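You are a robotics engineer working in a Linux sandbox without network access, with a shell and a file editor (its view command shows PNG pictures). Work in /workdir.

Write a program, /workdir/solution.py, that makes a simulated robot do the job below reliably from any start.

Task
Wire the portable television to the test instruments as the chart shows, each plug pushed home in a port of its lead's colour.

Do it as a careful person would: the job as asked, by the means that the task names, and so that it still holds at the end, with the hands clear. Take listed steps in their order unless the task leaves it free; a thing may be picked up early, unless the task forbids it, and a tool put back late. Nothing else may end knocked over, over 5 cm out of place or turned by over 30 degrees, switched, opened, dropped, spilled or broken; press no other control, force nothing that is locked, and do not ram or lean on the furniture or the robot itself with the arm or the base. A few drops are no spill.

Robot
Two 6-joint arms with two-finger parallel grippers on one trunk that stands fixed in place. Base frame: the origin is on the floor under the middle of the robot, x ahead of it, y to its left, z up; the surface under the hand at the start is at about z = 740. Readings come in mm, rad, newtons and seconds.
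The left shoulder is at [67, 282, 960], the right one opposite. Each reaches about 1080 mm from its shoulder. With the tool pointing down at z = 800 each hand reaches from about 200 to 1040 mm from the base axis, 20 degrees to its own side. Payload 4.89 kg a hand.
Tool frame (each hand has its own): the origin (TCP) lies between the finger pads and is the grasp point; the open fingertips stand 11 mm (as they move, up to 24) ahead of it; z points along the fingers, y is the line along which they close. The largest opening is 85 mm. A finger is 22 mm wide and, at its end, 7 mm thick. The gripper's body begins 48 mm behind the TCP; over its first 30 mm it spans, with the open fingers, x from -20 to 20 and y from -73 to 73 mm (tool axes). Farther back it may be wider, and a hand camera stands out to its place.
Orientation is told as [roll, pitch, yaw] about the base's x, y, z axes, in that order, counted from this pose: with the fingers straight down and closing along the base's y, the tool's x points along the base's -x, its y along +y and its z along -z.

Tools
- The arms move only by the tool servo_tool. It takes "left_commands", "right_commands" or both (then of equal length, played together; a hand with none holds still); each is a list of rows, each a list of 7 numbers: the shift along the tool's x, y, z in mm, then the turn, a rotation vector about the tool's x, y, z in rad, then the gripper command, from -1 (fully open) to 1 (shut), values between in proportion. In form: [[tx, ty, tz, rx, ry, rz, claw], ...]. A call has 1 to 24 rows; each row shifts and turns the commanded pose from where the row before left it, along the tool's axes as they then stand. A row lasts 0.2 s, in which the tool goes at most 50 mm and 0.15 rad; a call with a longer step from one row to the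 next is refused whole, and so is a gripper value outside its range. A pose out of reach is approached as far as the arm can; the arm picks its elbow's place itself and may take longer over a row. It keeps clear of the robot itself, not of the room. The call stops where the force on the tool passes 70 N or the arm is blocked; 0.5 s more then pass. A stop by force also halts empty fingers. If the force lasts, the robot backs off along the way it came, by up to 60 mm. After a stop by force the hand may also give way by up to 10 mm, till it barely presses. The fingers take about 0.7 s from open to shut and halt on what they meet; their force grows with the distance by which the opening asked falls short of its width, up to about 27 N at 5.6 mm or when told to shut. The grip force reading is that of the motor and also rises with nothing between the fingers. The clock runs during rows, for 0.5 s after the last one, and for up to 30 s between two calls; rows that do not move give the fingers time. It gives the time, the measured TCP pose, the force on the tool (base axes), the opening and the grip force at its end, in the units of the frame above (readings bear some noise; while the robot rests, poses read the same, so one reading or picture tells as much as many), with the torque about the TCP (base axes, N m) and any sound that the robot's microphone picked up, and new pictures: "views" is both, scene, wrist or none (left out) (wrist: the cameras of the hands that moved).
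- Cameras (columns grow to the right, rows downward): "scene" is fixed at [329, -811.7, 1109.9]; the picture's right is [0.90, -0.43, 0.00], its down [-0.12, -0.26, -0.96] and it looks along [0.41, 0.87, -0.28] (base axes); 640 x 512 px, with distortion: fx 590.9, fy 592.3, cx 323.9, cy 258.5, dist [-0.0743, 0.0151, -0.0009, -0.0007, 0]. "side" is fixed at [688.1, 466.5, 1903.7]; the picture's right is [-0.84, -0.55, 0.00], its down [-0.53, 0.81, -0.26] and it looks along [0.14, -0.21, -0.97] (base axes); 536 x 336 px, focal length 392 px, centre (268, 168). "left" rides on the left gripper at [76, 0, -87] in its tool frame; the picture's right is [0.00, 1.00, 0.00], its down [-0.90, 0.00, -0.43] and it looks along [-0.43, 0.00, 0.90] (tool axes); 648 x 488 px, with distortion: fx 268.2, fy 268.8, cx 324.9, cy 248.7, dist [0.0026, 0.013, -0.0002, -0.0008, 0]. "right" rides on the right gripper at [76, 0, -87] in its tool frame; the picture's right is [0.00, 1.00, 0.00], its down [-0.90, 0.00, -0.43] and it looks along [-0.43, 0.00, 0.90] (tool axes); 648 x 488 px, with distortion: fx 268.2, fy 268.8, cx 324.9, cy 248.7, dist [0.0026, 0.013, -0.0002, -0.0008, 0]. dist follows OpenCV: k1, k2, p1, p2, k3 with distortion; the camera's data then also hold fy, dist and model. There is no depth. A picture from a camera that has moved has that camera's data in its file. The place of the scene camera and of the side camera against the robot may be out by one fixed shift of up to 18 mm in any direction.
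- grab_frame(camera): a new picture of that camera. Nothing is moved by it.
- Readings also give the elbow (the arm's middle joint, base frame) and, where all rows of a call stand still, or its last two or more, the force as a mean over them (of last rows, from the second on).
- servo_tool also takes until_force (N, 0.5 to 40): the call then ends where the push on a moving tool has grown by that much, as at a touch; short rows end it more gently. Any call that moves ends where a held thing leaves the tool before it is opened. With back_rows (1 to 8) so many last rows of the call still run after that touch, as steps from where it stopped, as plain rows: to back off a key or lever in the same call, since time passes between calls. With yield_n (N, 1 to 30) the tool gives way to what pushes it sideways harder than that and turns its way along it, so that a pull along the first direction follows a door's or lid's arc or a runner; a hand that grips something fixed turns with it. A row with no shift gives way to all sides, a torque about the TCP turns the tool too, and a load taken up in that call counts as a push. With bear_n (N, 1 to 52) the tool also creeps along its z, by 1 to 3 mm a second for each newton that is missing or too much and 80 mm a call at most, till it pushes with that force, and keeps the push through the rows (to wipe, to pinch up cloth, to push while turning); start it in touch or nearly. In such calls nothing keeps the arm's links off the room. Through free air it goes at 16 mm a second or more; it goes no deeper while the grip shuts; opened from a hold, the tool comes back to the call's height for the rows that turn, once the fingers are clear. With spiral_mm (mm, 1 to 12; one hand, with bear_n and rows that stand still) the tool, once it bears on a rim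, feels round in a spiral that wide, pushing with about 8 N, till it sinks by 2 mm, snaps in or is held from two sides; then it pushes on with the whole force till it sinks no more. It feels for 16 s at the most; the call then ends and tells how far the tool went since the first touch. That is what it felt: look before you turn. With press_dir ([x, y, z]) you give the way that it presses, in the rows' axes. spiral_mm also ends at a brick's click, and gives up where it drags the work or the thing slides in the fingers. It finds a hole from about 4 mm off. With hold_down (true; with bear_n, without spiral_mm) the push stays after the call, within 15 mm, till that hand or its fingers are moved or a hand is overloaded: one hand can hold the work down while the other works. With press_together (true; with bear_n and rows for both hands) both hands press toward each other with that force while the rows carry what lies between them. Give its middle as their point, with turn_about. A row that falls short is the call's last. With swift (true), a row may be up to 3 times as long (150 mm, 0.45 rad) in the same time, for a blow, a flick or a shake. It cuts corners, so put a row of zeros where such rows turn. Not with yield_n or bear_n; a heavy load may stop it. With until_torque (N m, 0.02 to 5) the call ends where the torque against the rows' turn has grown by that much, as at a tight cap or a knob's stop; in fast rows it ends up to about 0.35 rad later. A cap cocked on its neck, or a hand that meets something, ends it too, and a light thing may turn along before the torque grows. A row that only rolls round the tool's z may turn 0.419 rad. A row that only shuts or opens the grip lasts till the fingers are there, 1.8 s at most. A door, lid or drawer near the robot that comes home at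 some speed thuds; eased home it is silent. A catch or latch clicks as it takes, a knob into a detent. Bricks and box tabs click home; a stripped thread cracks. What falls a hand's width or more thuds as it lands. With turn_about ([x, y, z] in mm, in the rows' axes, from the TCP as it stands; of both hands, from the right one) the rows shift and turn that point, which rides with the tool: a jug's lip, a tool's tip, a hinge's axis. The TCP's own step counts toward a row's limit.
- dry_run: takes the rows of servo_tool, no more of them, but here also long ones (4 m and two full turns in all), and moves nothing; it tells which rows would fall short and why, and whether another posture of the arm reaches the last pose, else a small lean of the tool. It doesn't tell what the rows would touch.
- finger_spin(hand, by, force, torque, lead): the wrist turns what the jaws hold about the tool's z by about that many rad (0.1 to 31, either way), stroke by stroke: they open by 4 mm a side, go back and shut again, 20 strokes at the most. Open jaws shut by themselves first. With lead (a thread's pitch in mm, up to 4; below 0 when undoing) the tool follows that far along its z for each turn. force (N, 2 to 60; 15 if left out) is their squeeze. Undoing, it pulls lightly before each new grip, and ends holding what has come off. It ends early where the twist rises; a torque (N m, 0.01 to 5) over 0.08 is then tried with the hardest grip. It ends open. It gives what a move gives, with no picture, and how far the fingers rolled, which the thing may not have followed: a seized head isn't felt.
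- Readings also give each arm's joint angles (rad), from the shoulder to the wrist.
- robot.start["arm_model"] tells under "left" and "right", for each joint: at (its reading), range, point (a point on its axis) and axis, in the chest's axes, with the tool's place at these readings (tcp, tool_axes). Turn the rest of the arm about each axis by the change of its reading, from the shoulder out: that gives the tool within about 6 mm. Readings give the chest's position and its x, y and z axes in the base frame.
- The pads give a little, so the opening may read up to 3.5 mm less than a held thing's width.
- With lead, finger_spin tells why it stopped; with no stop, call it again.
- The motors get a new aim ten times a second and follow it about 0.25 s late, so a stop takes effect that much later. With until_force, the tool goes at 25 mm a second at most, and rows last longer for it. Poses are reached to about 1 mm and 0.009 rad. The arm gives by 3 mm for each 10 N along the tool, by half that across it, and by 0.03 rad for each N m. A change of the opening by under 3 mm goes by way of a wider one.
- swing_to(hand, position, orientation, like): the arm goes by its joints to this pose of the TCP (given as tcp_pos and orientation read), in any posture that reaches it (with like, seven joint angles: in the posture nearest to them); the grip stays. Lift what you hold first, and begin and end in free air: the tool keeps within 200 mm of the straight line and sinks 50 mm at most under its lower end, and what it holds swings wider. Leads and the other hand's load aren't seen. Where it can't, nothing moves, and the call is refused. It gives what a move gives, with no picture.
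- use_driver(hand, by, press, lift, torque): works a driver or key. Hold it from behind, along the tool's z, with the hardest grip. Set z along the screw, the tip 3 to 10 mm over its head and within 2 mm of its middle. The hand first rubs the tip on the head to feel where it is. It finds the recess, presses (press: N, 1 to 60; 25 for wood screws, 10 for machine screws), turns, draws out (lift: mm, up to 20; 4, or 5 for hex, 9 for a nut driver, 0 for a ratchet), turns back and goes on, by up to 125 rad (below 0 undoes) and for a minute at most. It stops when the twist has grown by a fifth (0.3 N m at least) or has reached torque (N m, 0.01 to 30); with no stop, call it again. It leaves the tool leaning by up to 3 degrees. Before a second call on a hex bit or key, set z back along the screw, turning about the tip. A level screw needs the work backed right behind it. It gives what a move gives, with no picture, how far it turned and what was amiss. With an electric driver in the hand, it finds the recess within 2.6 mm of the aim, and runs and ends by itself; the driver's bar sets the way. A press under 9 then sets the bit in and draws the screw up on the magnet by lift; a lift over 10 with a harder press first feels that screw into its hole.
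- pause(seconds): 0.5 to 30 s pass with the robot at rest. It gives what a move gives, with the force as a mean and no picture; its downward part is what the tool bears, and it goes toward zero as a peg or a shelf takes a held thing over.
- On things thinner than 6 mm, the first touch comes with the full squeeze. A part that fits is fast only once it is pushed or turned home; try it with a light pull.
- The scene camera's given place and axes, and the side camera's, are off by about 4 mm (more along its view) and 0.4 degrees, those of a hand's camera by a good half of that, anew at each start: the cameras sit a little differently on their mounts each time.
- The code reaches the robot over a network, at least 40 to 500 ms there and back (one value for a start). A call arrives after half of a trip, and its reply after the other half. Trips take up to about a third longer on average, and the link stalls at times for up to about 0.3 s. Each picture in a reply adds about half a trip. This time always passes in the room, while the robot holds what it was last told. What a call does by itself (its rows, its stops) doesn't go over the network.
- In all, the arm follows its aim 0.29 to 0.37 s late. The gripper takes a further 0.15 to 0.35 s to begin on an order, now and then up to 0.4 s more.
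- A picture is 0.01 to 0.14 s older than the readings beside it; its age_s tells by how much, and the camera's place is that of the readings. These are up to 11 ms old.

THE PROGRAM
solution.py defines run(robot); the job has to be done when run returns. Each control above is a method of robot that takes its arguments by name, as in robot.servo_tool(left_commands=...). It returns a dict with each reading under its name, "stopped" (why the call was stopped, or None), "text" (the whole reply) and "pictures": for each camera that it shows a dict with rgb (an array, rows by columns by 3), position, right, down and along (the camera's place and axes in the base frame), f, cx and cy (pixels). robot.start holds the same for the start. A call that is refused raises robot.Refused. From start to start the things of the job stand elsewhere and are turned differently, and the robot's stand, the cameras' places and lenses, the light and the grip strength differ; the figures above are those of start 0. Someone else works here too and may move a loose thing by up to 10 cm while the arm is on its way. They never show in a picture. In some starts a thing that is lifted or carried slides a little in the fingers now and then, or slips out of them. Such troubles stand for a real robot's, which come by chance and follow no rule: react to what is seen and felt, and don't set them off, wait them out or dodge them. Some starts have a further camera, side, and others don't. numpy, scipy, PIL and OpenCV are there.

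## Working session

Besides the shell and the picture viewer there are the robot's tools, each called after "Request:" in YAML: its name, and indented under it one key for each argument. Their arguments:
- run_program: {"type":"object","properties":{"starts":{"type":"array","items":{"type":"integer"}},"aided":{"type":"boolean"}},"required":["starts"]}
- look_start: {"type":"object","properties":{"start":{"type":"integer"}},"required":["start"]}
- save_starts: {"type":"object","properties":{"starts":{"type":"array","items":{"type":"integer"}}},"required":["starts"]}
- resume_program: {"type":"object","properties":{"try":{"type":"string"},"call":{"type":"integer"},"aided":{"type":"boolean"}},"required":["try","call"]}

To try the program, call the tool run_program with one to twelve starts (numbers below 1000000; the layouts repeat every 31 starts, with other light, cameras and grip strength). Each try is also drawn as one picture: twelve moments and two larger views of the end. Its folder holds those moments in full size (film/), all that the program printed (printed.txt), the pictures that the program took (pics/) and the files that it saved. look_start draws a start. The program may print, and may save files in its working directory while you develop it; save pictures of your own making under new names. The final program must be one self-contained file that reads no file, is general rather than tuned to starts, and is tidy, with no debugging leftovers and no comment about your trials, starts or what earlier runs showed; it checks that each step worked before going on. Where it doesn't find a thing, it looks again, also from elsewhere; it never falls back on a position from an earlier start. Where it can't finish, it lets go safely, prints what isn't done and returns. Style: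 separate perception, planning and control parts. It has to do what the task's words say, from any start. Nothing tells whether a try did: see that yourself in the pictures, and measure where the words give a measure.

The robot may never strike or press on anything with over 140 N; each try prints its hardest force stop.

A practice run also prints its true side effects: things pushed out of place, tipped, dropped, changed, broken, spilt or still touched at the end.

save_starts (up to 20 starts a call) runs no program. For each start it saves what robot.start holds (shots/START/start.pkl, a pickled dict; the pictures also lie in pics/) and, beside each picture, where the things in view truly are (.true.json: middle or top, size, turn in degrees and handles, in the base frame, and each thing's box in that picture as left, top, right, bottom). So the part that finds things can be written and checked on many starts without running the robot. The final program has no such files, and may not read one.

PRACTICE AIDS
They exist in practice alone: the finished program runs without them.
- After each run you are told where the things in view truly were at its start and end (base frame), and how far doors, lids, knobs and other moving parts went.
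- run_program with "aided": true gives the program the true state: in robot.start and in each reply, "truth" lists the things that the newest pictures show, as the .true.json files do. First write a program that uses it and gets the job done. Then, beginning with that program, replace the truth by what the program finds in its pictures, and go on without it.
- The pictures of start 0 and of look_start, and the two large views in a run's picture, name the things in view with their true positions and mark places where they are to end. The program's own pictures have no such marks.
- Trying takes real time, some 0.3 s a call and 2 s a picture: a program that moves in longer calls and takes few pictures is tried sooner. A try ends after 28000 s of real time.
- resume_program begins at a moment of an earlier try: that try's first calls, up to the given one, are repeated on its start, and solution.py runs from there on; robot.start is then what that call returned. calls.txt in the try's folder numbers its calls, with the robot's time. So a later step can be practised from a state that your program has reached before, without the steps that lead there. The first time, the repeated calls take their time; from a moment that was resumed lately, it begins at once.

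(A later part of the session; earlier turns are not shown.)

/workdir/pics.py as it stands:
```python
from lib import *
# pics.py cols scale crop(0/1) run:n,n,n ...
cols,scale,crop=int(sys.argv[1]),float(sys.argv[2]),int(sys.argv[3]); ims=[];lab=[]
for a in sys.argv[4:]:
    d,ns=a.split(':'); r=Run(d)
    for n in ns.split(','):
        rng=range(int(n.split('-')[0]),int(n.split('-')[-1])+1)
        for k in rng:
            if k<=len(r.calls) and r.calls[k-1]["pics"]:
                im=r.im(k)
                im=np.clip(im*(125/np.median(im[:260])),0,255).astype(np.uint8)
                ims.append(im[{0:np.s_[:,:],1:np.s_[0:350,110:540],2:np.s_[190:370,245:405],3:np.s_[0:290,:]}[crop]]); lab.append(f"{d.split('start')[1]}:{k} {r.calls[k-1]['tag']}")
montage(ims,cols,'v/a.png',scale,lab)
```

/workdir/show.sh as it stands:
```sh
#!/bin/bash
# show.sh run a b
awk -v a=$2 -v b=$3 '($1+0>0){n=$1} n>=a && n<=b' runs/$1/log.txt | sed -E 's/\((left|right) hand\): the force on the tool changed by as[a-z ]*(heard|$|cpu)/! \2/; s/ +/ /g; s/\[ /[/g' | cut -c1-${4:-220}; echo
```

```bash
cd /workdir && for s in 6 13 37 1 15; do echo == $s; grep -B2 "^# depth" runs/012_start$s/log.txt | grep -v "^--" | awk '{ if ($1=="#") print "   ", $3,$4,$5; else printf "%s ", $0 }' | sed -E 's/ +/ /g; s/o 1[0-9.]+//g; s/! !//g' | cut -c1-250 | head -8; grep "^# gap" runs/012_start$s/log.txt | cut -c7- | tr '\n' ';'; echo; done
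```

```text
== 6
55 push l t183 [861.6 261.6 797.5] [ 0 -20 0] F [-1.6 -0.4 -0.4]  row 22 (left hand): the force on the tool changed by as muc heard: snap 56 press l t185 [861.7 261.9 797.6] [ 0 -20 0] F [-1.4 -2.3 -0.2]  row 6 (left hand): the force on the tool chan
75 push l t242 [861. 38.6 796.1] [ 0 -20 0] F [-2.4 -2.3 0.2]  row 21 (left hand): the force on the tool changed by as muc heard: snap 76 press l t244 [861. 38.7 796. ] [ 0 -20 0] F [-1.6 -1.5 -0.6]  row 6 (left hand): the force on the tool changed b
95 push l t308 [851.7 391. 796.7] [ 0 -20 4] F [ 3.3 -1. 2.6]  row 13 (left hand): the force on the tool changed by as muc 96 press l t311 [854. 391.3 796.7] [ 0 -20 3] F [-0.8 -2.2 1.4]  row 13 (left hand): the force on the tool changed by as muc he
116 push l t372 [862.2 116.6 796.4] [ 0 -20 0] F [ 0.1 -0.9 -0.3]  row 17 (left hand): the force on the tool changed by as muc heard: snap 117 press l t374 [862. 116.7 796.2] [ 0 -20 0] F [-1.4 0.7 -0.5]  row 4 (left hand): the force on the tool chan
136 push l t435 [861.7 306.6 798.1] [ 0 -20 0] F [ 4.5 -0.9 -0.4]  row 15 (left hand): the force on the tool changed by as muc heard: snap 137 press l t437 [861.7 306.7 798.2] [ 0 -20 0] F [-0.5 0.3 -0.4]  row 6 (left hand): the force on the tool cha
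155 push l t491 [860.5 77.7 796. ] [ 0 -20 0] F [ 6.5 -1.9 -0.4]  row 15 (left hand): the force on the tool changed by as muc 156 press l t494 [862.2 77.9 796.3] [ 0 -20 0] F [ 0.2 -0.1 -0.3]  row 10 (left hand): the force on the tool changed by as m
178 push l t573 [861.9 217.1 797.3] [ -1 -20 0] F [-1.1 -3.7 0.1]  row 19 (left hand): the force on the tool changed by as muc heard: snap 179 press l t575 [861.8 216.9 797.1] [ -1 -20 0] F [-0.1 -0.5 -0.4]  row 5 (left hand): the force on the tool c
197 push l t631 [862.3 -0.4 796.2] [ 0 -20 0] F [-2. 0. -2.7]  row 22 (left hand): the force on the tool changed by as muc heard: snap 198 press l t633 [862.4 -0.3 796.3] [ 0 -19 0] F [-0.8 -0.5 -3.2]  row 6 (left hand): the force on the tool changed
green -0.5 1.0 102 3;green 0.5 0.0 102 4;blue -0.5 0.0 106 4;blue 0.5 0.0 111 4;orange -0.5 0.0 98 3;orange -0.5 1.0 106 3;black -2.5 1.0 74 5;black -3.0 0.0 90 4;white 1.0 1.0 122 4;white 2.0 0.0 100 4;yellow 0.0 1.0 103 5;yellow -0.5 -1.0 101 5;red -1.0 1.0 96 4;red -1.5 0.0 95 6;
== 13
41 push l t122 [861.4 256.5 796.7] [ 0 -19 0] F [-0.8 1.7 -1.4]  row 17 (left hand): the force on the tool changed by as muc heard: snap 42 press l t124 [861.4 256.7 796.7] [ 0 -20 0] F [-0.3 0.9 -0.7]  row 4 (left hand): the force on the tool change
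61 push l t172 [860.4 27.6 796.1] [ 0 -20 0] F [ 7.3 -2. -1.5]  row 14 (left hand): the force on the tool changed by as muc heard: snap 62 press l t174 [860.3 27.8 796. ] [ 0 -20 0] F [-1.5 -0.4 0.8]  row 6 (left hand): the force on the tool changed 
81 push l t236 [861.5 -50.2 796.4] [ 0 -20 0] F [-0.1 0.1 -0.6]  row 21 (left hand): the force on the tool changed by as muc heard: snap 82 press l t237 [861.6 -50.2 796.4] [ 0 -20 0] F [ 0.1 1. -0.9]  row 5 (left hand): the force on the tool changed
101 push l t291 [857. 166.7 796.2] [ 0 -19 0] F [ 0.4 -0.6 0.2]  row 20 (left hand): the force on the tool changed by as muc heard: snap 102 press l t292 [856.9 166.8 796. ] [ 0 -20 0] F [-1.1 -0.6 -0.5]  row 4 (left hand): the force on the tool chan
123 push l t359 [860.1 -11.5 796.6] [ 0 -20 0] F [ 5.1 -1.6 -2.7]  row 18 (left hand): the force on the tool changed by as muc heard: snap 124 press l t361 [860.1 -11.5 796.6] [ 0 -20 0] F [-1. 0.1 -0.2]  row 8 (left hand): the force on the tool chan
143 push l t412 [856.5 212.1 796.1] [ 0 -20 -1] F [ 6. -1.8 0. ]  row 19 (left hand): the force on the tool changed by as muc heard: snap 144 press l t414 [856.5 212.1 796.1] [ 0 -20 -1] F [0.5 0.7 0.3]  row 6 (left hand): the force on the tool chang
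164 push l t476 [862.5 337.2 796.5] [ 0 -20 0] F [-1. 0.6 -0.7]  row 16 (left hand): the force on the tool changed by as muc heard: snap 165 press l t478 [862.5 337.2 796.5] [ 0 -20 0] F [-1.9 0. -1.3]  row 4 (left hand): the force on the tool change
185 push l t532 [856.8 66.4 796.6] [ 0 -20 0] F [ 4. 0.5 -1.6]  row 13 (left hand): the force on the tool changed by as muc 186 press l t534 [858.8 66.3 796.5] [ 1 -20 0] F [-2.6 3.8 -1.5]  row 9 (left hand): the force on the tool changed by as much 
green -1.0 1.0 98 3;green -0.5 0.0 100 4;blue -1.0 1.0 109 4;blue 0.0 0.0 114 4;orange 0.0 1.0 95 3;orange -0.5 -1.0 101 3;black -2.5 0.0 78 5;black -3.0 0.0 81 4;white 2.0 0.0 146 6;white -0.5 -1.0 113 4;yellow -0.5 0.0 105 5;yellow 0.5 -1.0 116 6;red -2.0 0.0 91 4;red -2.0 0.0 95 6;
== 37
57 push l t172 [861.6 261.6 796.4] [ 0 -20 0] F [ 0. -0.4 -0.4]  row 21 (left hand): the force on the tool changed by as muc heard: snap 58 press l t173 [861.5 261.7 796.1] [ 0 -20 0] F [-2.1 -0.1 -1.2]  row 4 (left hand): the force on the tool chang
76 push l t224 [860.4 38.2 796.3] [ 0 -19 0] F [ 4.1 0.9 -1. ]  row 18 (left hand): the force on the tool changed by as muc 77 press l t227 [862.3 38.3 796.5] [ 1 -19 0] F [-0.1 1.5 -1.3]  row 12 (left hand): the force on the tool changed by as muc h
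97 push l t287 [852.8 390.9 796.3] [ 0 -20 3] F [ 0. 0.8 -0.7]  row 17 (left hand): the force on the tool changed by as muc heard: snap 98 press l t288 [852.9 390.9 796.4] [ 0 -19 4] F [-0.5 -0.3 0.2]  row 4 (left hand): the force on the tool changed
118 push l t342 [861.5 116.7 796.7] [ 0 -20 0] F [-1.2 0. -1.2]  row 17 (left hand): the force on the tool changed by as muc heard: snap 119 press l t344 [861.6 116.9 796.7] [ 0 -20 0] F [ 0.4 -0.3 -3.2]  row 6 (left hand): the force on the tool chan
138 push l t398 [860.3 306.6 796.5] [ 0 -20 0] F [4.6 0. 0.1]  row 15 (left hand): the force on the tool changed by as muc 139 press l t400 [862.8 306.5 796.7] [ 0 -20 0] F [0.9 0.1 0.5]  row 11 (left hand): the force on the tool changed by as muc he
158 push l t451 [860.1 77.5 796.3] [ 0 -20 0] F [3.6 1.9 0. ]  row 15 (left hand): the force on the tool changed by as muc 159 press l t454 [862.6 77.6 796.1] [ 0 -20 -1] F [-1. 0.9 -0.9]  row 11 (left hand): the force on the tool changed by as muc h
180 push l t527 [860.4 216.5 796. ] [ 0 -20 0] F [ 7.1 -1.1 -1.1]  row 18 (left hand): the force on the tool changed by as muc heard: snap 181 press l t529 [860.4 216.5 796. ] [ 0 -20 0] F [0.4 0.4 0. ]  row 6 (left hand): the force on the tool chang
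198 push l t579 [861.4 -0.1 797.3] [ 0 -20 0] F [-1.4 0.4 -0.6]  row 21 (left hand): the force on the tool changed by as muc heard: snap 199 press l t581 [861.4 -0. 797.4] [ 0 -20 0] F [-0.6 0.5 -1.5]  row 6 (left hand): the force on the tool changed
blue 0.5 1.0 112 2;blue -8.0 -4.0 -68 2;green -0.5 0.0 103 4;green 0.0 -1.0 102 4;blue -0.5 -1.0 109 5;blue 0.5 -1.0 111 4;orange -1.5 0.0 93 3;orange -0.5 0.0 102 4;black -2.0 0.0 84 4;black -1.5 -1.0 104 3;white -1.0 0.0 97 5;white -1.0 -1.0 76 4;yellow -1.5 0.0 101 4;yellow -1.0 0.0 90 5;red -1.5 0.0 92 4;red 0.0 -1.0 103 6;
== 1
69 push l t211 [861.3 306.5 795.8] [ 0 -20 0] F [0.3 0.2 0.3]  row 18 (left hand): the force on the tool changed by as muc heard: snap 70 press l t212 [861.4 306.5 795.9] [ 0 -20 0] F [-1. 0.1 -1.3]  row 4 (left hand): the force on the tool changed b
88 push l t260 [860.6 77.5 796.4] [ 0 -20 0] F [ 3. 0.2 -0.8]  row 15 (left hand): the force on the tool changed by as muc 89 press l t263 [862.6 77.4 796.2] [ 0 -20 0] F [-1.8 1.2 0.6]  row 11 (left hand): the force on the tool changed by as muc hea
108 push l t322 [861.5 38.4 797.6] [ 0 -19 0] F [-0.3 0.7 -0.4]  row 21 (left hand): the force on the tool changed by as muc heard: snap 109 press l t323 [861.4 38.5 797.4] [ 0 -20 0] F [-1.1 0.8 0.7]  row 4 (left hand): the force on the tool changed
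127 push l t371 [861. 261.8 796.1] [ 0 -20 0] F [-1.3 0. -1.2]  row 20 (left hand): the force on the tool changed by as muc heard: snap 128 press l t372 [861.1 261.8 796.3] [ 0 -20 0] F [-0.3 0.9 -1. ]  row 5 (left hand): the force on the tool change
147 push l t434 [861.6 388.2 796. ] [ 0 -20 -1] F [-1.4 -0.9 -1.4]  row 16 (left hand): the force on the tool changed by as muc heard: snap 148 press l t435 [861.8 388.1 796.2] [ 0 -19 -1] F [ 0.1 0.1 -1.1]  row 4 (left hand): the force on the tool c
168 push l t490 [860.1 116.9 796.8] [ 0 -20 -1] F [ 5.3 -1.8 -0.1]  row 14 (left hand): the force on the tool changed by as muc 169 press l t493 [861.9 116.6 796.8] [ 0 -20 0] F [ 0.3 -0.3 0. ]  row 11 (left hand): the force on the tool changed by as
191 push l t568 [859.4 216.8 796.4] [ 0 -20 0] F [ 7.2 -2.7 -0.5]  row 18 (left hand): the force on the tool changed by as muc heard: snap 192 press l t569 [859.5 216.7 796.6] [ 0 -20 0] F [-0.2 -0.7 -0.5]  row 6 (left hand): the force on the tool ch
209 push l t620 [859. -0.2 795.7] [ 0 -20 0] F [ 3.6 0.6 -2.2]  row 18 (left hand): the force on the tool changed by as muc 210 press l t623 [861.2 -0. 795.8] [ 0 -20 0] F [-1.2 0.6 -0.7]  row 11 (left hand): the force on the tool changed by as muc h
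green -1.0 0.0 107 3;green -0.5 0.0 105 3;blue -0.5 1.0 105 4;blue 0.0 0.0 110 4;orange -1.0 0.0 103 3;orange -1.0 0.0 107 4;black -1.0 1.0 88 4;black -1.5 -2.0 96 3;white -1.0 0.0 96 5;white -1.5 -1.0 89 4;yellow -1.5 1.0 96 4;yellow -1.5 0.0 103 5;red -2.0 0.0 92 4;red -0.5 -1.0 106 6;
== 15
70 push l t205 [859.8 306.6 796.4] [ 0 -20 0] F [4.2 0.4 0.5]  row 14 (left hand): the force on the tool changed by as muc 71 press l t208 [861.8 306.6 796.4] [ 0 -20 0] F [0.8 0.1 0.6]  row 11 (left hand): the force on the tool changed by as muc hea
89 push l t257 [859. 77.2 797.4] [ 1 -20 0] F [ 2.8 0.1 -0.9]  row 14 (left hand): the force on the tool changed by as muc 90 press l t260 [861.3 77.3 797.4] [ 0 -20 0] F [-0.5 0.4 0.2]  row 11 (left hand): the force on the tool changed by as muc hea
109 push l t321 [861.8 38.9 797.2] [ 0 -19 0] F [-0.4 -0.7 -0.2]  row 21 (left hand): the force on the tool changed by as muc heard: snap 110 press l t323 [861.8 38.8 797.1] [ 0 -20 0] F [-0.2 -0.6 -0.3]  row 5 (left hand): the force on the tool chan
129 push l t373 [860.3 261.3 796.2] [ 0 -19 0] F [-0.1 0.7 0. ]  row 20 (left hand): the force on the tool changed by as muc heard: snap 130 press l t375 [860.2 261.4 796.1] [ 0 -20 0] F [-0.2 -0.6 0.4]  row 4 (left hand): the force on the tool chang
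151 push l t446 [862.2 387.4 796.6] [ 0 -19 0] F [-0.7 0.9 -1.4]  row 15 (left hand): the force on the tool changed by as muc heard: snap 152 press l t447 [862.2 387.5 796.5] [ 0 -20 0] F [-1.2 1.5 1.1]  row 4 (left hand): the force on the tool chang
172 push l t503 [858.7 116.3 796. ] [ 0 -20 0] F [ 3.2 0.3 -0.7]  row 13 (left hand): the force on the tool changed by as muc 173 press l t506 [860.9 116.1 796.1] [ 0 -20 0] F [-1.1 -0.2 -2. ]  row 12 (left hand): the force on the tool changed by as 
195 push l t583 [861. 216.2 796.5] [ 0 -20 0] F [-1.1 -0.2 -0.2]  row 20 (left hand): the force on the tool changed by as muc heard: snap 196 press l t585 [860.9 216.2 796.3] [ 0 -20 0] F [ 0.5 -0.6 -0.1]  row 4 (left hand): the force on the tool cha
214 push l t638 [862.5 -0.4 796.8] [ 0 -20 0] F [-1. 0.3 -0.1]  row 21 (left hand): the force on the tool changed by as muc heard: snap 215 press l t640 [862.4 -0.1 796.7] [ 0 -20 0] F [ 0.5 0.7 -1.1]  row 5 (left hand): the force on the tool changed
green -0.5 0.0 100 3;green 1.0 -1.0 109 4;blue -1.0 0.0 83 3;blue 0.5 -1.0 119 4;orange -1.0 0.0 109 3;orange 0.0 0.0 111 4;black -1.5 0.0 86 5;black -1.5 -1.0 91 3;white -1.0 0.0 98 4;white -0.5 -1.0 96 4;yellow -1.0 0.0 103 5;yellow -0.5 -1.0 103 5;red -1.0 0.0 101 4;red -1.0 -1.0 95 6;
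```

```bash
cd /workdir && ./show.sh 012_start37 262 452 190 | grep -v "^[0-9]* \(local\|aim \|above\|empty\|back\)" | cut -c1-190; python3 pics.py 4 0.75 0 012_start37:286-335
```

```text
# seen [<ora 800.4 -371.4 746.5 -30d s0.93>, <ora 824.4 -330.9 746.5 -30d s0.92>, <blu 806.3 -179.0 746.5 -15d s0.92>, <blu 834.8 -228.5 746.5 -15d s0.92>]
# fit <blu 805.4 -180.1 746.5 -18d s0.92> 442 free 442 rise 0.0 pitch 0
# fit <blu 833.1 -226.9 746.5 -12d s0.92> 413 free 414 rise -0.5 pitch 1
# option <blu 805.4 -180.1 746.5 -18d s0.92> [884.3 -78.9 776.1] [144. 20.] (26, array([0., 0., 0.]), 0)
# option <blu 833.1 -226.9 746.5 -12d s0.92> [883.7 -319.4 776.1] [16. 144.] (26, array([0., 0., 0.]), 1)
266 enter r t791 [811.1 -221.5 781.7] [0 -20 -12] F [0.2 -0.1 -0.4] o 0.0 
267 hover r t792 [810.8 -222.2 781.8] [0 -20 -12] F [0.1 0.5 0.3] o 26.1 PIC 
# held [30.6 55.3 109.7] [72.1] [221.3]
268 down r t794 [810.9 -222.9 767.3] [0 -20 -12] F [-0.7 -0.1 -0.4] o 26.1 
269 shut r t796 [810.9 -222.8 767.3] [0 -20 -12] F [-0.7 0.1 -0.6] o 12.8 
270 exit r t797 [809.5 -223.4 776.6] [0 -20 -12] F [0.2 0.4 0. ] o 12.8 
271 carry r t803 [817. -289.8 823.3] [0 -20 -4] F [-0.3 0.5 0.3] o 12.8 
272 carry r t806 [836. -319.2 823.6] [0 -20 0] F [0.1 -0.9 -0.8] o 12.8 
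276 aimed r t810 [841.1 -319.7 796.5] [0 -20 0] F [-0.7 -0.9 -0.2] o 12.8 PIC 
277 push r t815 [860.3 -319. 796.7] [0 -20 0] F [-1.8 -0.1 -0.5] o 12.8 row 20 ! heard: snap 
278 press r t816 [860.5 -319. 796.9] [0 -19 0] F [-1.1 0.4 -0.4] o 12.8 row 6 ! 
# depth blue -0.8 snap
279 let go r t818 [860.4 -319. 797. ] [0 -20 0] F [0.2 0.3 0.7] o 20.4 
280 let go r t822 [840.4 -320.3 865.4] [0 -20 0] F [0.4 -0.3 -0.7] o 20.4 
# seen [<ora 801.6 -372.5 746.5 -30d s0.94>, <ora 824.1 -330.5 746.5 -30d s0.72>]
# seen [<ora 799.9 -372.0 746.5 -30d s0.92>, <ora 823.9 -330.0 746.5 -30d s0.84>]
# seen [<ora 824.5 -330.4 746.5 -30d s0.91>, <ora 800.5 -372.4 746.5 -30d s0.90>]
# seen [<ora 802.5 -373.0 746.5 -30d s0.91>, <ora 825.0 -331.0 746.5 -30d s0.75>, <blu 758.4 -182.9 746.5 60d s0.42>, <blu 731.0 -236.4 746.5 -112d s0.41>]
# fit <blu 758.3 -184.6 746.5 60d s0.42> -44 free -31 rise -4.0 pitch -6
# option <blu 758.3 -184.6 746.5 60d s0.42> [884.3 -78.9 776.1] [25.] (26, array([0., 0., 0.]), 32)
295 enter r t889 [747.4 -204.6 781. ] [0 -20 60] F [0.4 -1.3 0. ] o 0.0 
296 hover r t891 [746.3 -204.1 781.8] [0 -20 61] F [0.1 -0.5 0.3] o 26.0 PIC 
# held [29.6 55.3 67.6] [56.3] [199.4]
297 down r t892 [746.5 -204.3 767.4] [0 -20 60] F [0. 0.5 -0.4] o 26.0 
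298 shut r t894 [746.6 -204.5 767.5] [0 -20 60] F [0.2 -1. -0.1] o 3.4 
299 let go r t896 [746.6 -204.5 767.5] [0 -20 60] F [0.2 0.6 0.7] o 21.3 
300 let go r t901 [731.9 -214.3 864.1] [0 -20 60] F [-0.1 -0.6 -0.8] o 21.3 
# MISSED blue
# seen [<ora 801.2 -372.0 746.5 -30d s0.93>, <ora 823.7 -330.0 746.5 -30d s0.77>]
# seen [<ora 801.2 -372.0 746.5 -30d s0.94>, <ora 823.7 -330.0 746.5 -30d s0.71>]
# drag [876.1 -175. 743. ] (array([813.6, -175.8, 764.5]), 23, array([773.6, -175.8, 772.5]), <blu 836.1 -175.3 746.5 0d s0.00>)
308 cable r t934 [813.8 -176.4 819.8] [0 0 -10] F [-0.5 -1.1 -0.6] o 17.7 cpu1.7
309 cable r t938 [814.3 -175.5 765.5] [0 0 -10] F [0.5 0. 0.5] o 17.7 
310 cable r t939 [814.3 -175.5 765.5] [0 0 -10] F [0.2 0.3 -0.1] o 2.8 
311 drag r t943 [774.9 -175.8 772.4] [0 0 1] F [-0.2 0.1 -0.2] o 2.8 
312 drag r t944 [774.8 -175.6 765.8] [0 0 1] F [-0.6 0.1 0.1] o 2.8 
313 let go r t946 [774.8 -175.7 765.8] [0 0 1] F [0.1 -0.1 0. ] o 21.0 
314 let go r t951 [783.2 -175.5 864. ] [0 0 1] F [-0.4 -0.1 1. ] o 21.0 
# seen [<ora 800.3 -371.3 746.5 -30d s0.93>, <ora 824.3 -330.8 746.5 -30d s0.71>]
# seen [<ora 799.5 -371.0 746.5 -30d s0.92>, <ora 823.5 -330.5 746.5 -30d s0.84>]
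# seen [<ora 824.1 -331.5 746.5 -30d s0.90>, <ora 803.1 -373.5 746.5 -30d s0.90>]
# seen [<ora 802.5 -372.8 746.5 -30d s0.91>, <ora 823.5 -330.8 746.5 -30d s0.71>, <blu 758.0 -174.3 746.5 38d s0.40>]
# fit <blu 758.2 -174.6 746.5 38d s0.40> -41 free -21 rise -6.0 pitch -9
# option <blu 757.1 -176.8 737.8 38d s0.40> [884.3 -78.9 776.1] [25.] (26, array([-37.3, 9.2, 0. ]), 73)
# seen [<ora 800.4 -372.1 746.5 -30d s0.90>, <ora 824.4 -331.6 746.5 -30d s0.68>]
# drag [757.1 -176.8 737.8] (array([717.2, -214.7, 764.5]), 33, array([639.9, -194. , 772.5]), <blu 694.4 -186.0 746.5 8d s0.00>)
331 cable r t1026 [716.5 -213.8 818.8] [0 0 73] F [-0.6 -0.2 0.3] o 18.1 cpu1.4
332 cable r t1029 [718.5 -214.8 764.3] [0 0 72] F [-0.9 -0.2 2.5] o 18.1 
333 cable r t1031 [718.5 -214.7 764.3] [0 0 72] F [-0.3 -1. 0.5] o 3.1 
334 drag r t1033 [705.3 -213.3 773.5] [0 0 63] F [1.8 -1.3 0.9] o 3.1 row 8 ! 
335 drag r t1034 [706.4 -213.6 765.3] [0 0 63] F [2.5 -0.9 0.8] o 3.1 
336 let go r t1036 [705.4 -213.4 765.3] [0 0 63] F [-0.2 0. -0.6] o 21.1 
337 let go r t1042 [706.2 -213.8 864.6] [0 0 63] F [1. -0.7 0.7] o 21.1 
# seen [<ora 801.1 -372.0 746.5 -30d s0.93>, <ora 823.6 -331.5 746.5 -30d s0.74>]
# seen [<ora 800.1 -371.9 746.5 -30d s0.93>, <ora 824.1 -331.4 746.5 -30d s0.89>]
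# seen [<ora 802.3 -372.9 746.5 -30d s0.89>]
# seen [<ora 802.3 -373.1 746.5 -30d s0.90>, <blu 757.3 -183.6 746.5 30d s0.41>]
# fit <blu 757.0 -186.2 746.5 28d s0.41> -46 free -38 rise -3.0 pitch -4
# option <blu 757.0 -186.2 746.5 28d s0.41> [884.3 -78.9 776.1] [25.] (21, array([-2.8, 5.3, 0. ]), 73)
352 enter r t1110 [731.5 -199.5 781.7] [0 -20 28] F [-0.2 0.2 0.5] o 0.1 
353 hover r t1111 [732.9 -199. 781.7] [0 -20 28] F [0.4 -0.9 -0.6] o 20.8 PIC 
# held [31.5 52.8 52. ] [40.3] [177.5]
354 down r t1113 [731.3 -199.3 767.3] [0 -20 28] F [-0.3 0.2 -0.1] o 20.8 
355 shut r t1115 [731.3 -199.4 767.3] [0 -20 28] F [0.6 -0.2 0.5] o 2.6 
356 let go r t1117 [731.3 -199.4 767.4] [0 -20 28] F [0.3 0.6 0.3] o 20.9 
357 let go r t1122 [712.9 -203.1 865. ] [0 -20 28] F [-0.1 -0.1 -0.4] o 20.9 
# MISSED blue
# seen [<ora 799.9 -371.1 746.5 -30d s0.92>, <ora 826.2 -328.9 746.5 -22d s0.75>]
# seen [<ora 800.7 -371.6 746.5 -30d s0.93>, <ora 824.0 -327.9 746.5 -22d s0.89>]
# seen [<ora 802.2 -372.8 746.5 -30d s0.87>, <gre 739.6 -214.9 746.5 158d s0.40>]
# seen [<ora 802.2 -373.4 746.5 -30d s0.89>, <blu 755.7 -188.4 746.5 30d s0.41>]
# fit <blu 752.1 -191.2 746.5 31d s0.41> -49 free -27 rise -7.0 pitch -14
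# option <blu 755.5 -191.9 735.0 27d s0.41> [884.3 -78.9 776.1] [26.] (21, array([-34.9, 2.3, 0. ]), 98)
# seen [<ora 800.7 -372.3 746.5 -30d s0.90>, <ora 825.5 -328.6 746.5 -22d s0.75>]
# drag [755.5 -191.9 735. ] (array([704.5, -231.4, 764.5]), 41, array([635.3, -191.4, 772.5]), <blu 699.8 -191.7 746.5 -0d s0.00>)
374 cable r t1204 [706.4 -233.1 821.7] [0 0 74] F [1.1 0.7 -0.1] o 17.8 cpu1.5
375 cable r t1208 [705.6 -230.4 764. ] [0 0 75] F [-0.3 -0.2 0.9] o 17.8 
376 cable r t1210 [705.6 -230.5 764.1] [0 0 75] F [1.7 -0.9 0.2] o 3.0 
377 drag r t1212 [702.3 -228.7 773.1] [0 0 69] F [3.1 -1.1 1.2] o 3.0 row 7 ! 
378 drag r t1213 [702.7 -229.2 766.4] [0 0 69] F [3.8 -0.9 0.6] o 3.0 
379 let go r t1215 [701.3 -229. 765.5] [0 0 69] F [-0.4 0.5 -0.8] o 21.1 
380 let go r t1220 [694. -230.1 864.3] [0 0 69] F [0.3 0. 0.1] o 21.1 
# seen [<ora 799.9 -371.7 746.5 -30d s0.92>, <blu 849.9 -170.2 746.5 38d s0.91>, <ora 823.9 -332.7 746.5 -30d s0.51>]
# fit <blu 847.9 -171.7 746.5 39d s0.91> 390 free 400 rise 1.0 pitch -3
# option <blu 847.9 -171.7 746.5 39d s0.91> [884.3 -78.9 776.1] [16.] (26, array([0., 0., 0.]), 0)
386 enter r t1244 [829.1 -186.8 781.8] [0 -20 39] F [-0.6 -0.8 -0.5] o 0.0 
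387 hover r t1245 [830.6 -186.3 782.2] [0 -20 39] F [0.1 0. 0.1] o 25.7 PIC 
# held [28.7 49.7 102. ] [71.9] [222.8]
388 down r t1247 [829.4 -186.2 766.3] [0 -20 39] F [-0.1 -0.3 -0.2] o 25.7 
389 shut r t1249 [829.4 -186.3 766.4] [0 -20 39] F [-0.1 -0.4 0. ] o 12.7 
390 exit r t1250 [829.4 -186.2 776. ] [0 -20 39] F [0.1 -1.2 0.2] o 12.7 
391 carry r t1256 [818.7 -94.2 795.9] [0 -20 6] F [0.3 0. 0.6] o 12.7 
392 carry r t1258 [836.1 -79.5 796.5] [0 -20 0] F [0.3 0.3 -0.7] o 12.7 
395 aimed r t1260 [840.6 -78.7 795.4] [0 -20 0] F [0.4 -0.7 -0.5] o 12.7 PIC 
396 push r t1264 [854.7 -78. 796.7] [0 -20 0] F [-0.2 -0.7 1.4] o 12.7 row 16 ! 
397 press r t1267 [855.9 -78.3 796.6] [0 -20 0] F [1.4 0.4 -0.9] o 12.7 row 10 ! 
# depth blue -4.7 
401 aimed r t1271 [840.5 -79. 797.9] [0 -20 0] F [0.2 -0.2 1. ] o 12.7 PIC 
402 push r t1275 [854.8 -78.2 796.8] [0 -20 0] F [-1. 1. -2.4] o 12.7 row 16 ! 
403 press r t1277 [855.7 -78.1 796.7] [0 -20 0] F [-1.2 0.9 -2.9] o 12.7 row 10 ! 
# depth blue -5.0 
407 aimed r t1281 [840.5 -79.4 793.2] [0 -20 0] F [-0.1 -1.3 -0.3] o 12.7 PIC 
408 push r t1284 [846.3 -79.5 791.8] [0 -19 0] F [-1. 0.3 0.6] o 12.7 row 10 ! 
# depth blue -14.5 
413 aimed r t1289 [839.9 -76.2 796.1] [0 -20 0] F [0.2 0.4 0. ] o 12.7 PIC 
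414 push r t1292 [846.5 -76. 796.2] [0 -20 0] F [-1.7 0.1 0.3] o 12.7 row 10 ! 
# depth blue -14.1 
418 aimed r t1295 [840.5 -81.1 795.8] [0 -20 0] F [-0.4 0.5 1.2] o 12.7 PIC 
419 push r t1299 [855. -78.9 796.7] [1 -20 0] F [0.4 2.7 2. ] o 12.7 row 16 ! 
420 press r t1302 [855.5 -78.8 796.5] [0 -20 0] F [0.2 1.7 1.5] o 12.7 row 9 ! 
# depth blue -5.1 
425 aimed r t1307 [840.2 -79.1 801.3] [0 -20 0] F [0.1 -0.6 -0.5] o 12.7 PIC 
426 push r t1310 [846.5 -78.8 800.1] [0 -20 0] F [-2.7 0.3 -0.4] o 12.7 row 11 ! 
# depth blue -14.2 
431 aimed r t1315 [840.8 -79.2 790.7] [0 -20 0] F [-0.2 -0.4 -0.7] o 12.7 PIC 
432 push r t1317 [846.6 -78.7 791.9] [0 -19 0] F [-0.4 0.3 -0.8] o 12.7 row 10 ! 
# depth blue -14.1 
434 carry r t1324 [813.6 -166. 784.2] [0 -20 26] F [0.4 0.3 -0.4] o 12.7 
435 lay r t1325 [814.1 -165. 766.9] [0 -20 25] F [0.9 -0.5 0.3] o 12.7 
436 let go r t1327 [814.1 -165.3 766.9] [0 -20 25] F [-0.1 -0.1 -0.2] o 20.8 
437 let go r t1332 [794.6 -169.3 865.3] [0 -20 25] F [-0.6 -0.3 0.1] o 20.8 
# FAILED blue
439 inspect r t1341 [827.4 -13.5 872.4] [0 -3 0] F [-0.4 0.2 -0.1] o 0.3 PIC 
440 inspect r t1347 [829.6 -129.1 871. ] [0 -3 0] F [0.1 -0.5 -0.2] o 0.3 PIC 
441 inspect r t1353 [830.9 -255.3 871.2] [0 -3 0] F [0.3 0. -0.3] o 0.3 PIC 
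442 inspect r t1358 [828.2 -368.2 872.2] [0 -3 0] F [0.3 -0.8 -0.1] o 0.3 PIC 
# gap blue 0.5 1.0 112 2
# gap blue -8.0 -4.0 -68 2
443 port r t1371 [821.7 -80.3 877.1] [0 -30 0] F [-0.8 0.8 0.2] o 0.3 PIC 
# shift blue [0.1 -0.1 0. ]
# seen [<blu 848.1 -152.6 746.5 15d s0.92>, <ora 825.6 -329.3 746.5 -15d s0.61>]
# fit <blu 847.2 -153.0 746.5 14d s0.92> 397 free 397 rise 0.0 pitch -1
# option <blu 847.2 -153.0 746.5 14d s0.92> [884.3 -78.9 776.1] [13.] (26, array([0., 0., 0.]), 0)
448 enter r t1388 [826. -159.6 780.4] [0 -20 14] F [-0.2 0.2 -0.2] o 0.3 
449 hover r t1390 [825.3 -158.3 782.5] [0 -20 14] F [0.5 -0.4 -0.3] o 25.9 PIC 
# held [31. 52.7 109.6] [71.7] [223.4]
450 down r t1392 [824.4 -158. 766.7] [0 -20 14] F [-0.6 -0.1 0.4] o 25.9 
451 shut r t1394 [824.4 -158. 766.8] [0 -20 14] F [0.9 -0.4 0.2] o 12.7 
452 exit r t1395 [823.5 -157.8 775.7] [0 -20 14] F [0.1 -0.1 -0.2] o 12.7 
```

View /workdir/v/a.png

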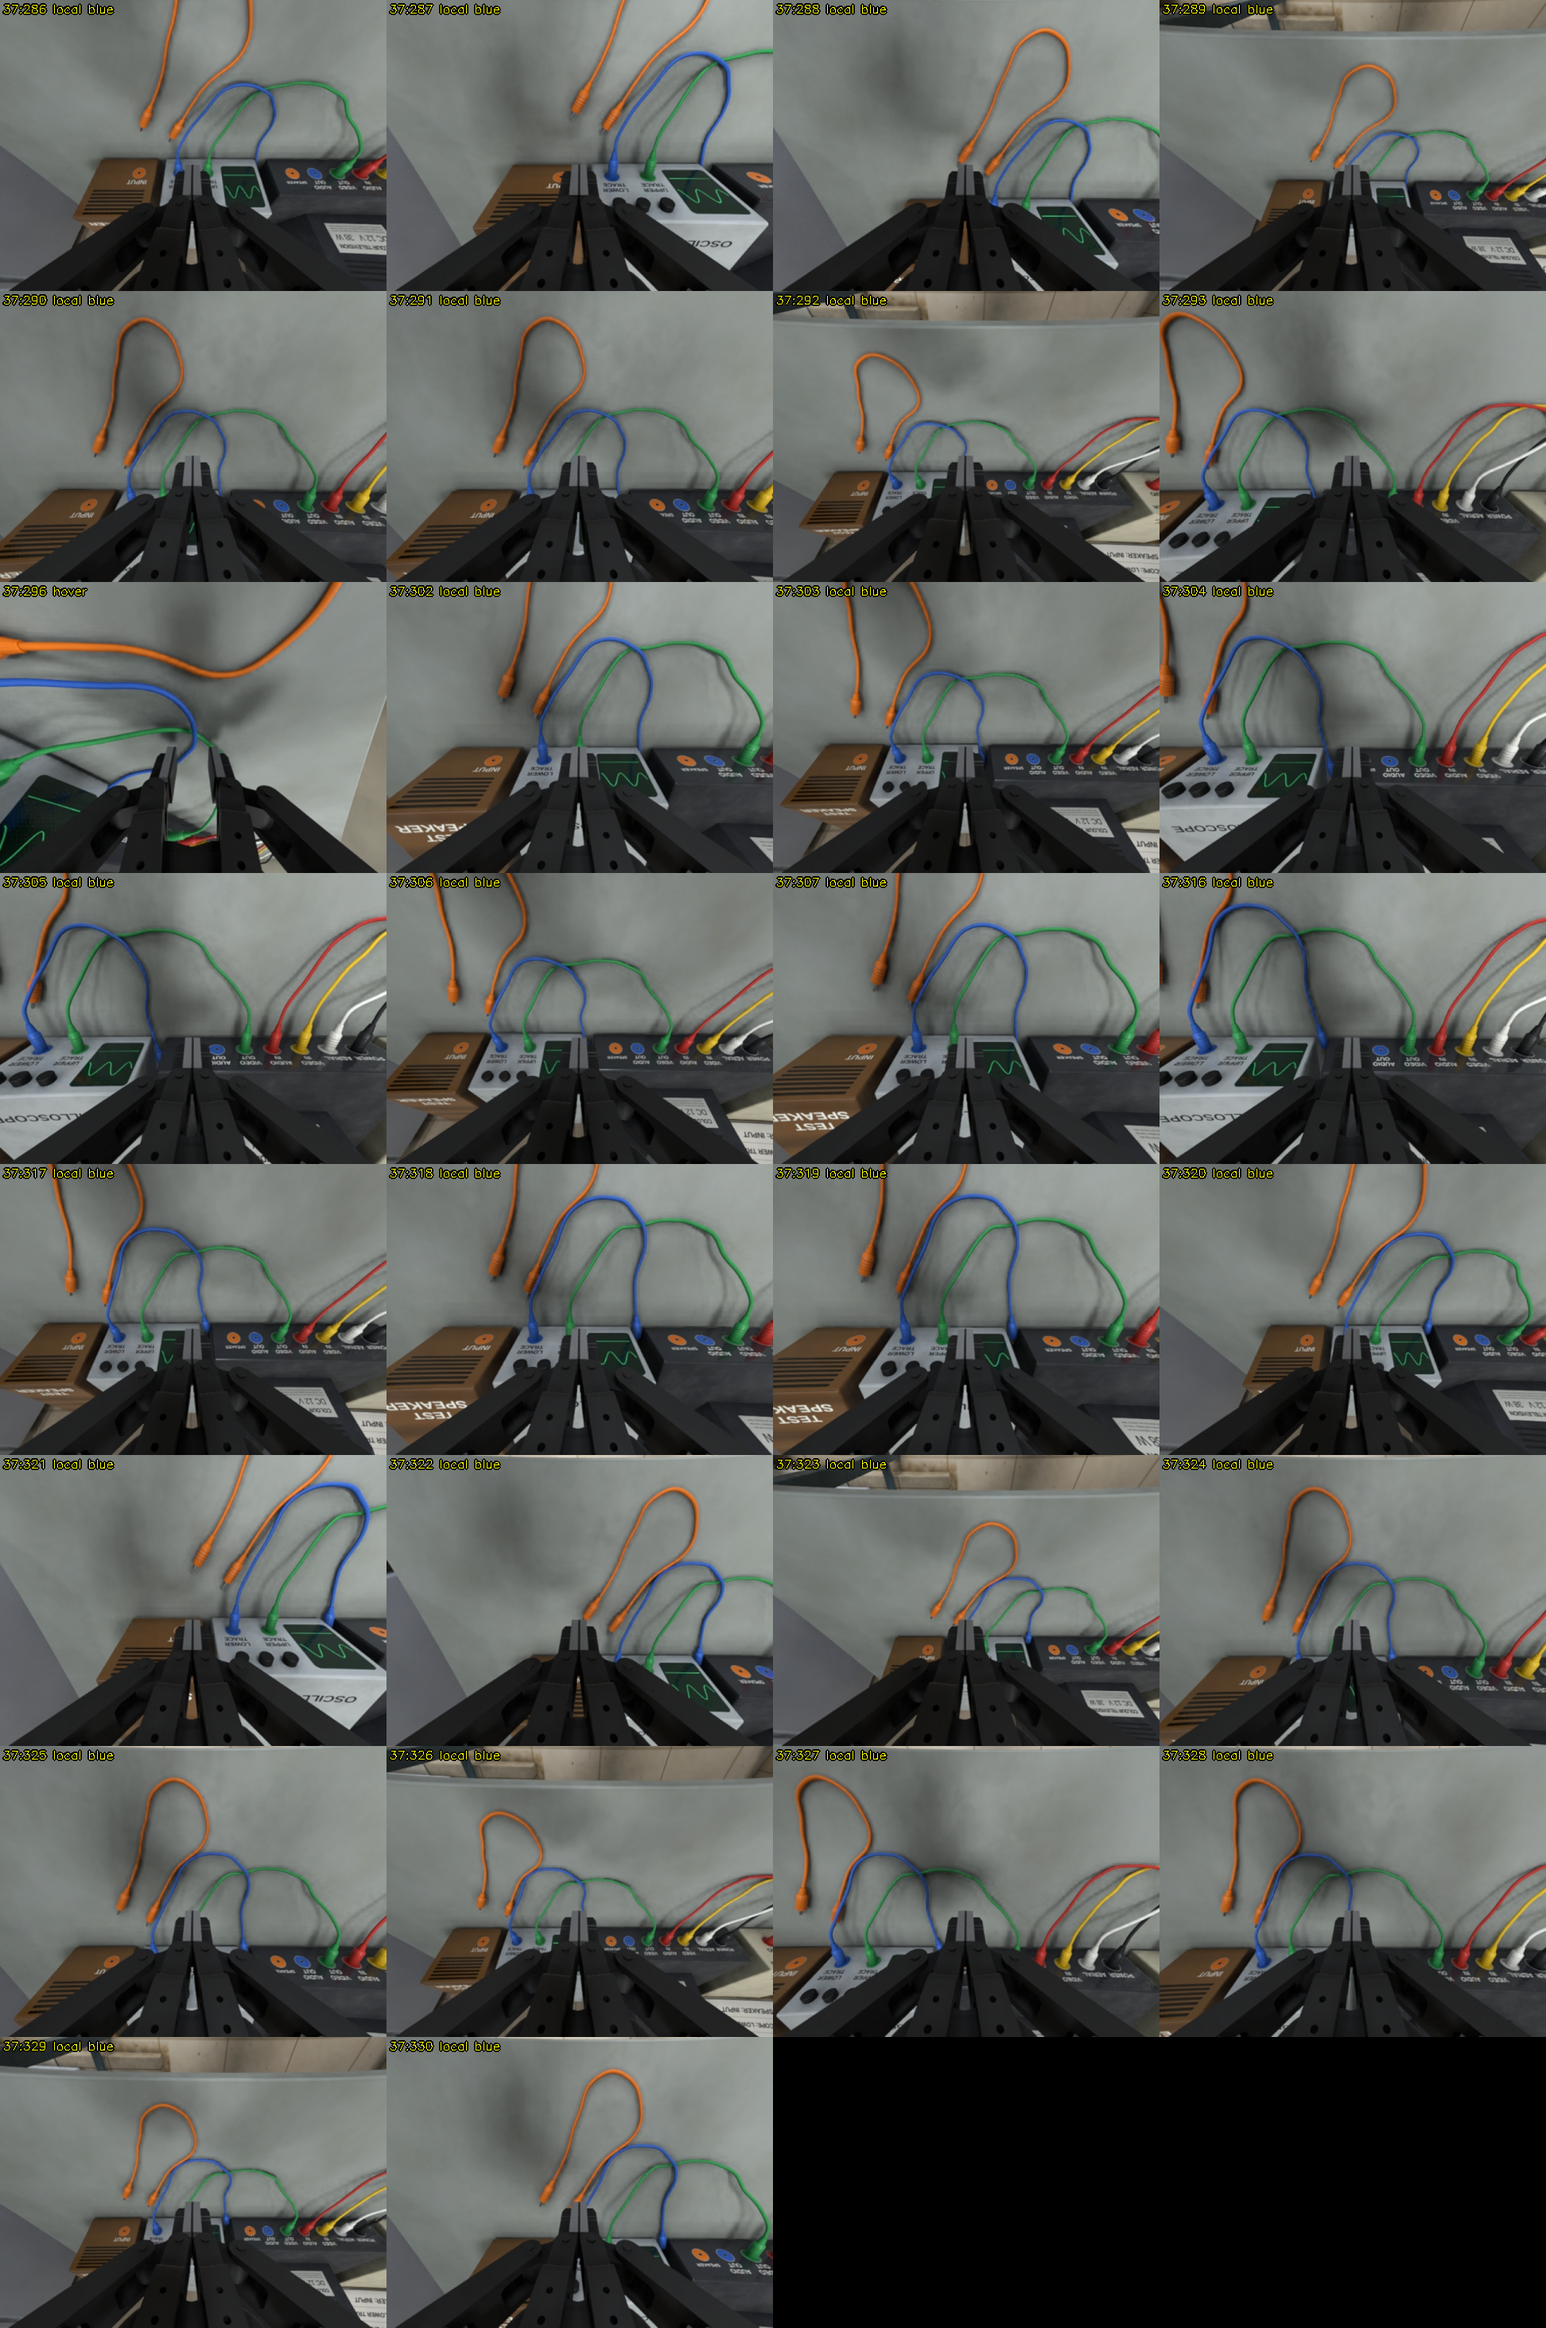

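```bash
cd /workdir && grep -h "^# fit" runs/012*/log.txt runs/009*[0-57-9]/log.txt | sed -E 's/.*s([0-9.]+)> (-?[0-9]+) free (-?[0-9]+).*/\1 \2 \3/' | sort -n -k2 | awk '$2<300' | tr '\n' ';'; echo; grep -h "^# fit" runs/012*/log.txt | wc -l; ./show.sh 012_start37 453 464 150; python3 pics.py 6 1.6 2 012_start37:276,387,395,401,419,418,449,455-460 012_start6:94,135,154
```

```text
0.41 -49 -27;0.41 -46 -38;0.42 -44 -31;0.40 -41 -21;0.43 -41 -33;0.68 181 190;0.66 190 195;0.62 198 237;0.65 200 200;0.58 206 215;0.71 214 219;0.71 221 224;0.62 228 281;0.71 237 246;0.69 239 243;0.73 241 260;0.76 246 247;0.78 249 250;0.67 252 252;0.73 252 257;0.61 255 258;0.77 257 260;0.77 257 262;0.66 259 271;0.63 263 286;0.68 264 268;0.80 265 270;0.75 269 272;0.78 269 273;0.70 270 312;0.72 272 273;0.74 274 279;0.77 277 279;0.79 279 283;0.76 282 282;0.74 284 286;0.76 285 285;0.75 288 292;0.76 288 288;0.76 288 290;0.78 289 293;0.78 294 297;0.76 295 297;0.82 295 296;0.82 298 298;
239
453 carry r t1400 [831.4 -78.7 796.4] [0 -20 0] F [-0.1 -0.4 -0.2] o 12.7 
454 carry r t1401 [835.9 -79.1 796.2] [0 -20 0] F [0.4 -0.1 0.2] o 12.7 
455 aim 0 0 r t1402 [840.1 -79.4 797.2] [0 -20 0] F [-0.1 -0.4 0.3] o 12.7 
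456 aim 0 0 r t1403 [840.1 -79.3 797.4] [0 -20 0] F [-1.3 0.1 0.1] o 12.7 
457 aim 0 0 r t1404 [841.8 -78.7 796.4] [0 -20 0] F [0.1 -0.4 0.3] o 12.7 
458 aimed r t1405 [841.8 -78.6 796.5] [0 -20 0] F [0.1 -0.1 0.7] o 12.7 PIC 
459 push r t1409 [857.9 -78.2 797. ] [0 -20 0] F [3.4 0.9 -0.1] o 12.7 row 16 ! 
460 press r t1412 [860. -78.1 796.8] [0 -19 0] F [0.6 0.2 -0.1] o 12.7 row 12 ! heard: snap 
# depth blue -1.2 snap
461 let go r t1414 [861. -78.5 796.7] [0 -20 0] F [0. 0. -0.6] o 20.2 
462 let go r t1418 [838.9 -78. 864.7] [0 -20 0] F [0.6 0.1 -0.7] o 20.2 
# order ['orange']
463 empty? r t1420 [838.9 -78. 864.7] [0 -20 0] F [0. 0.6 0.9] o 0.2 
464 port r t1433 [822.9 -391.4 874.5] [0 -30 0] F [0.3 0.1 0.7] o 0.2 PIC 
# shift orange [0.1 0. 0. ]
```

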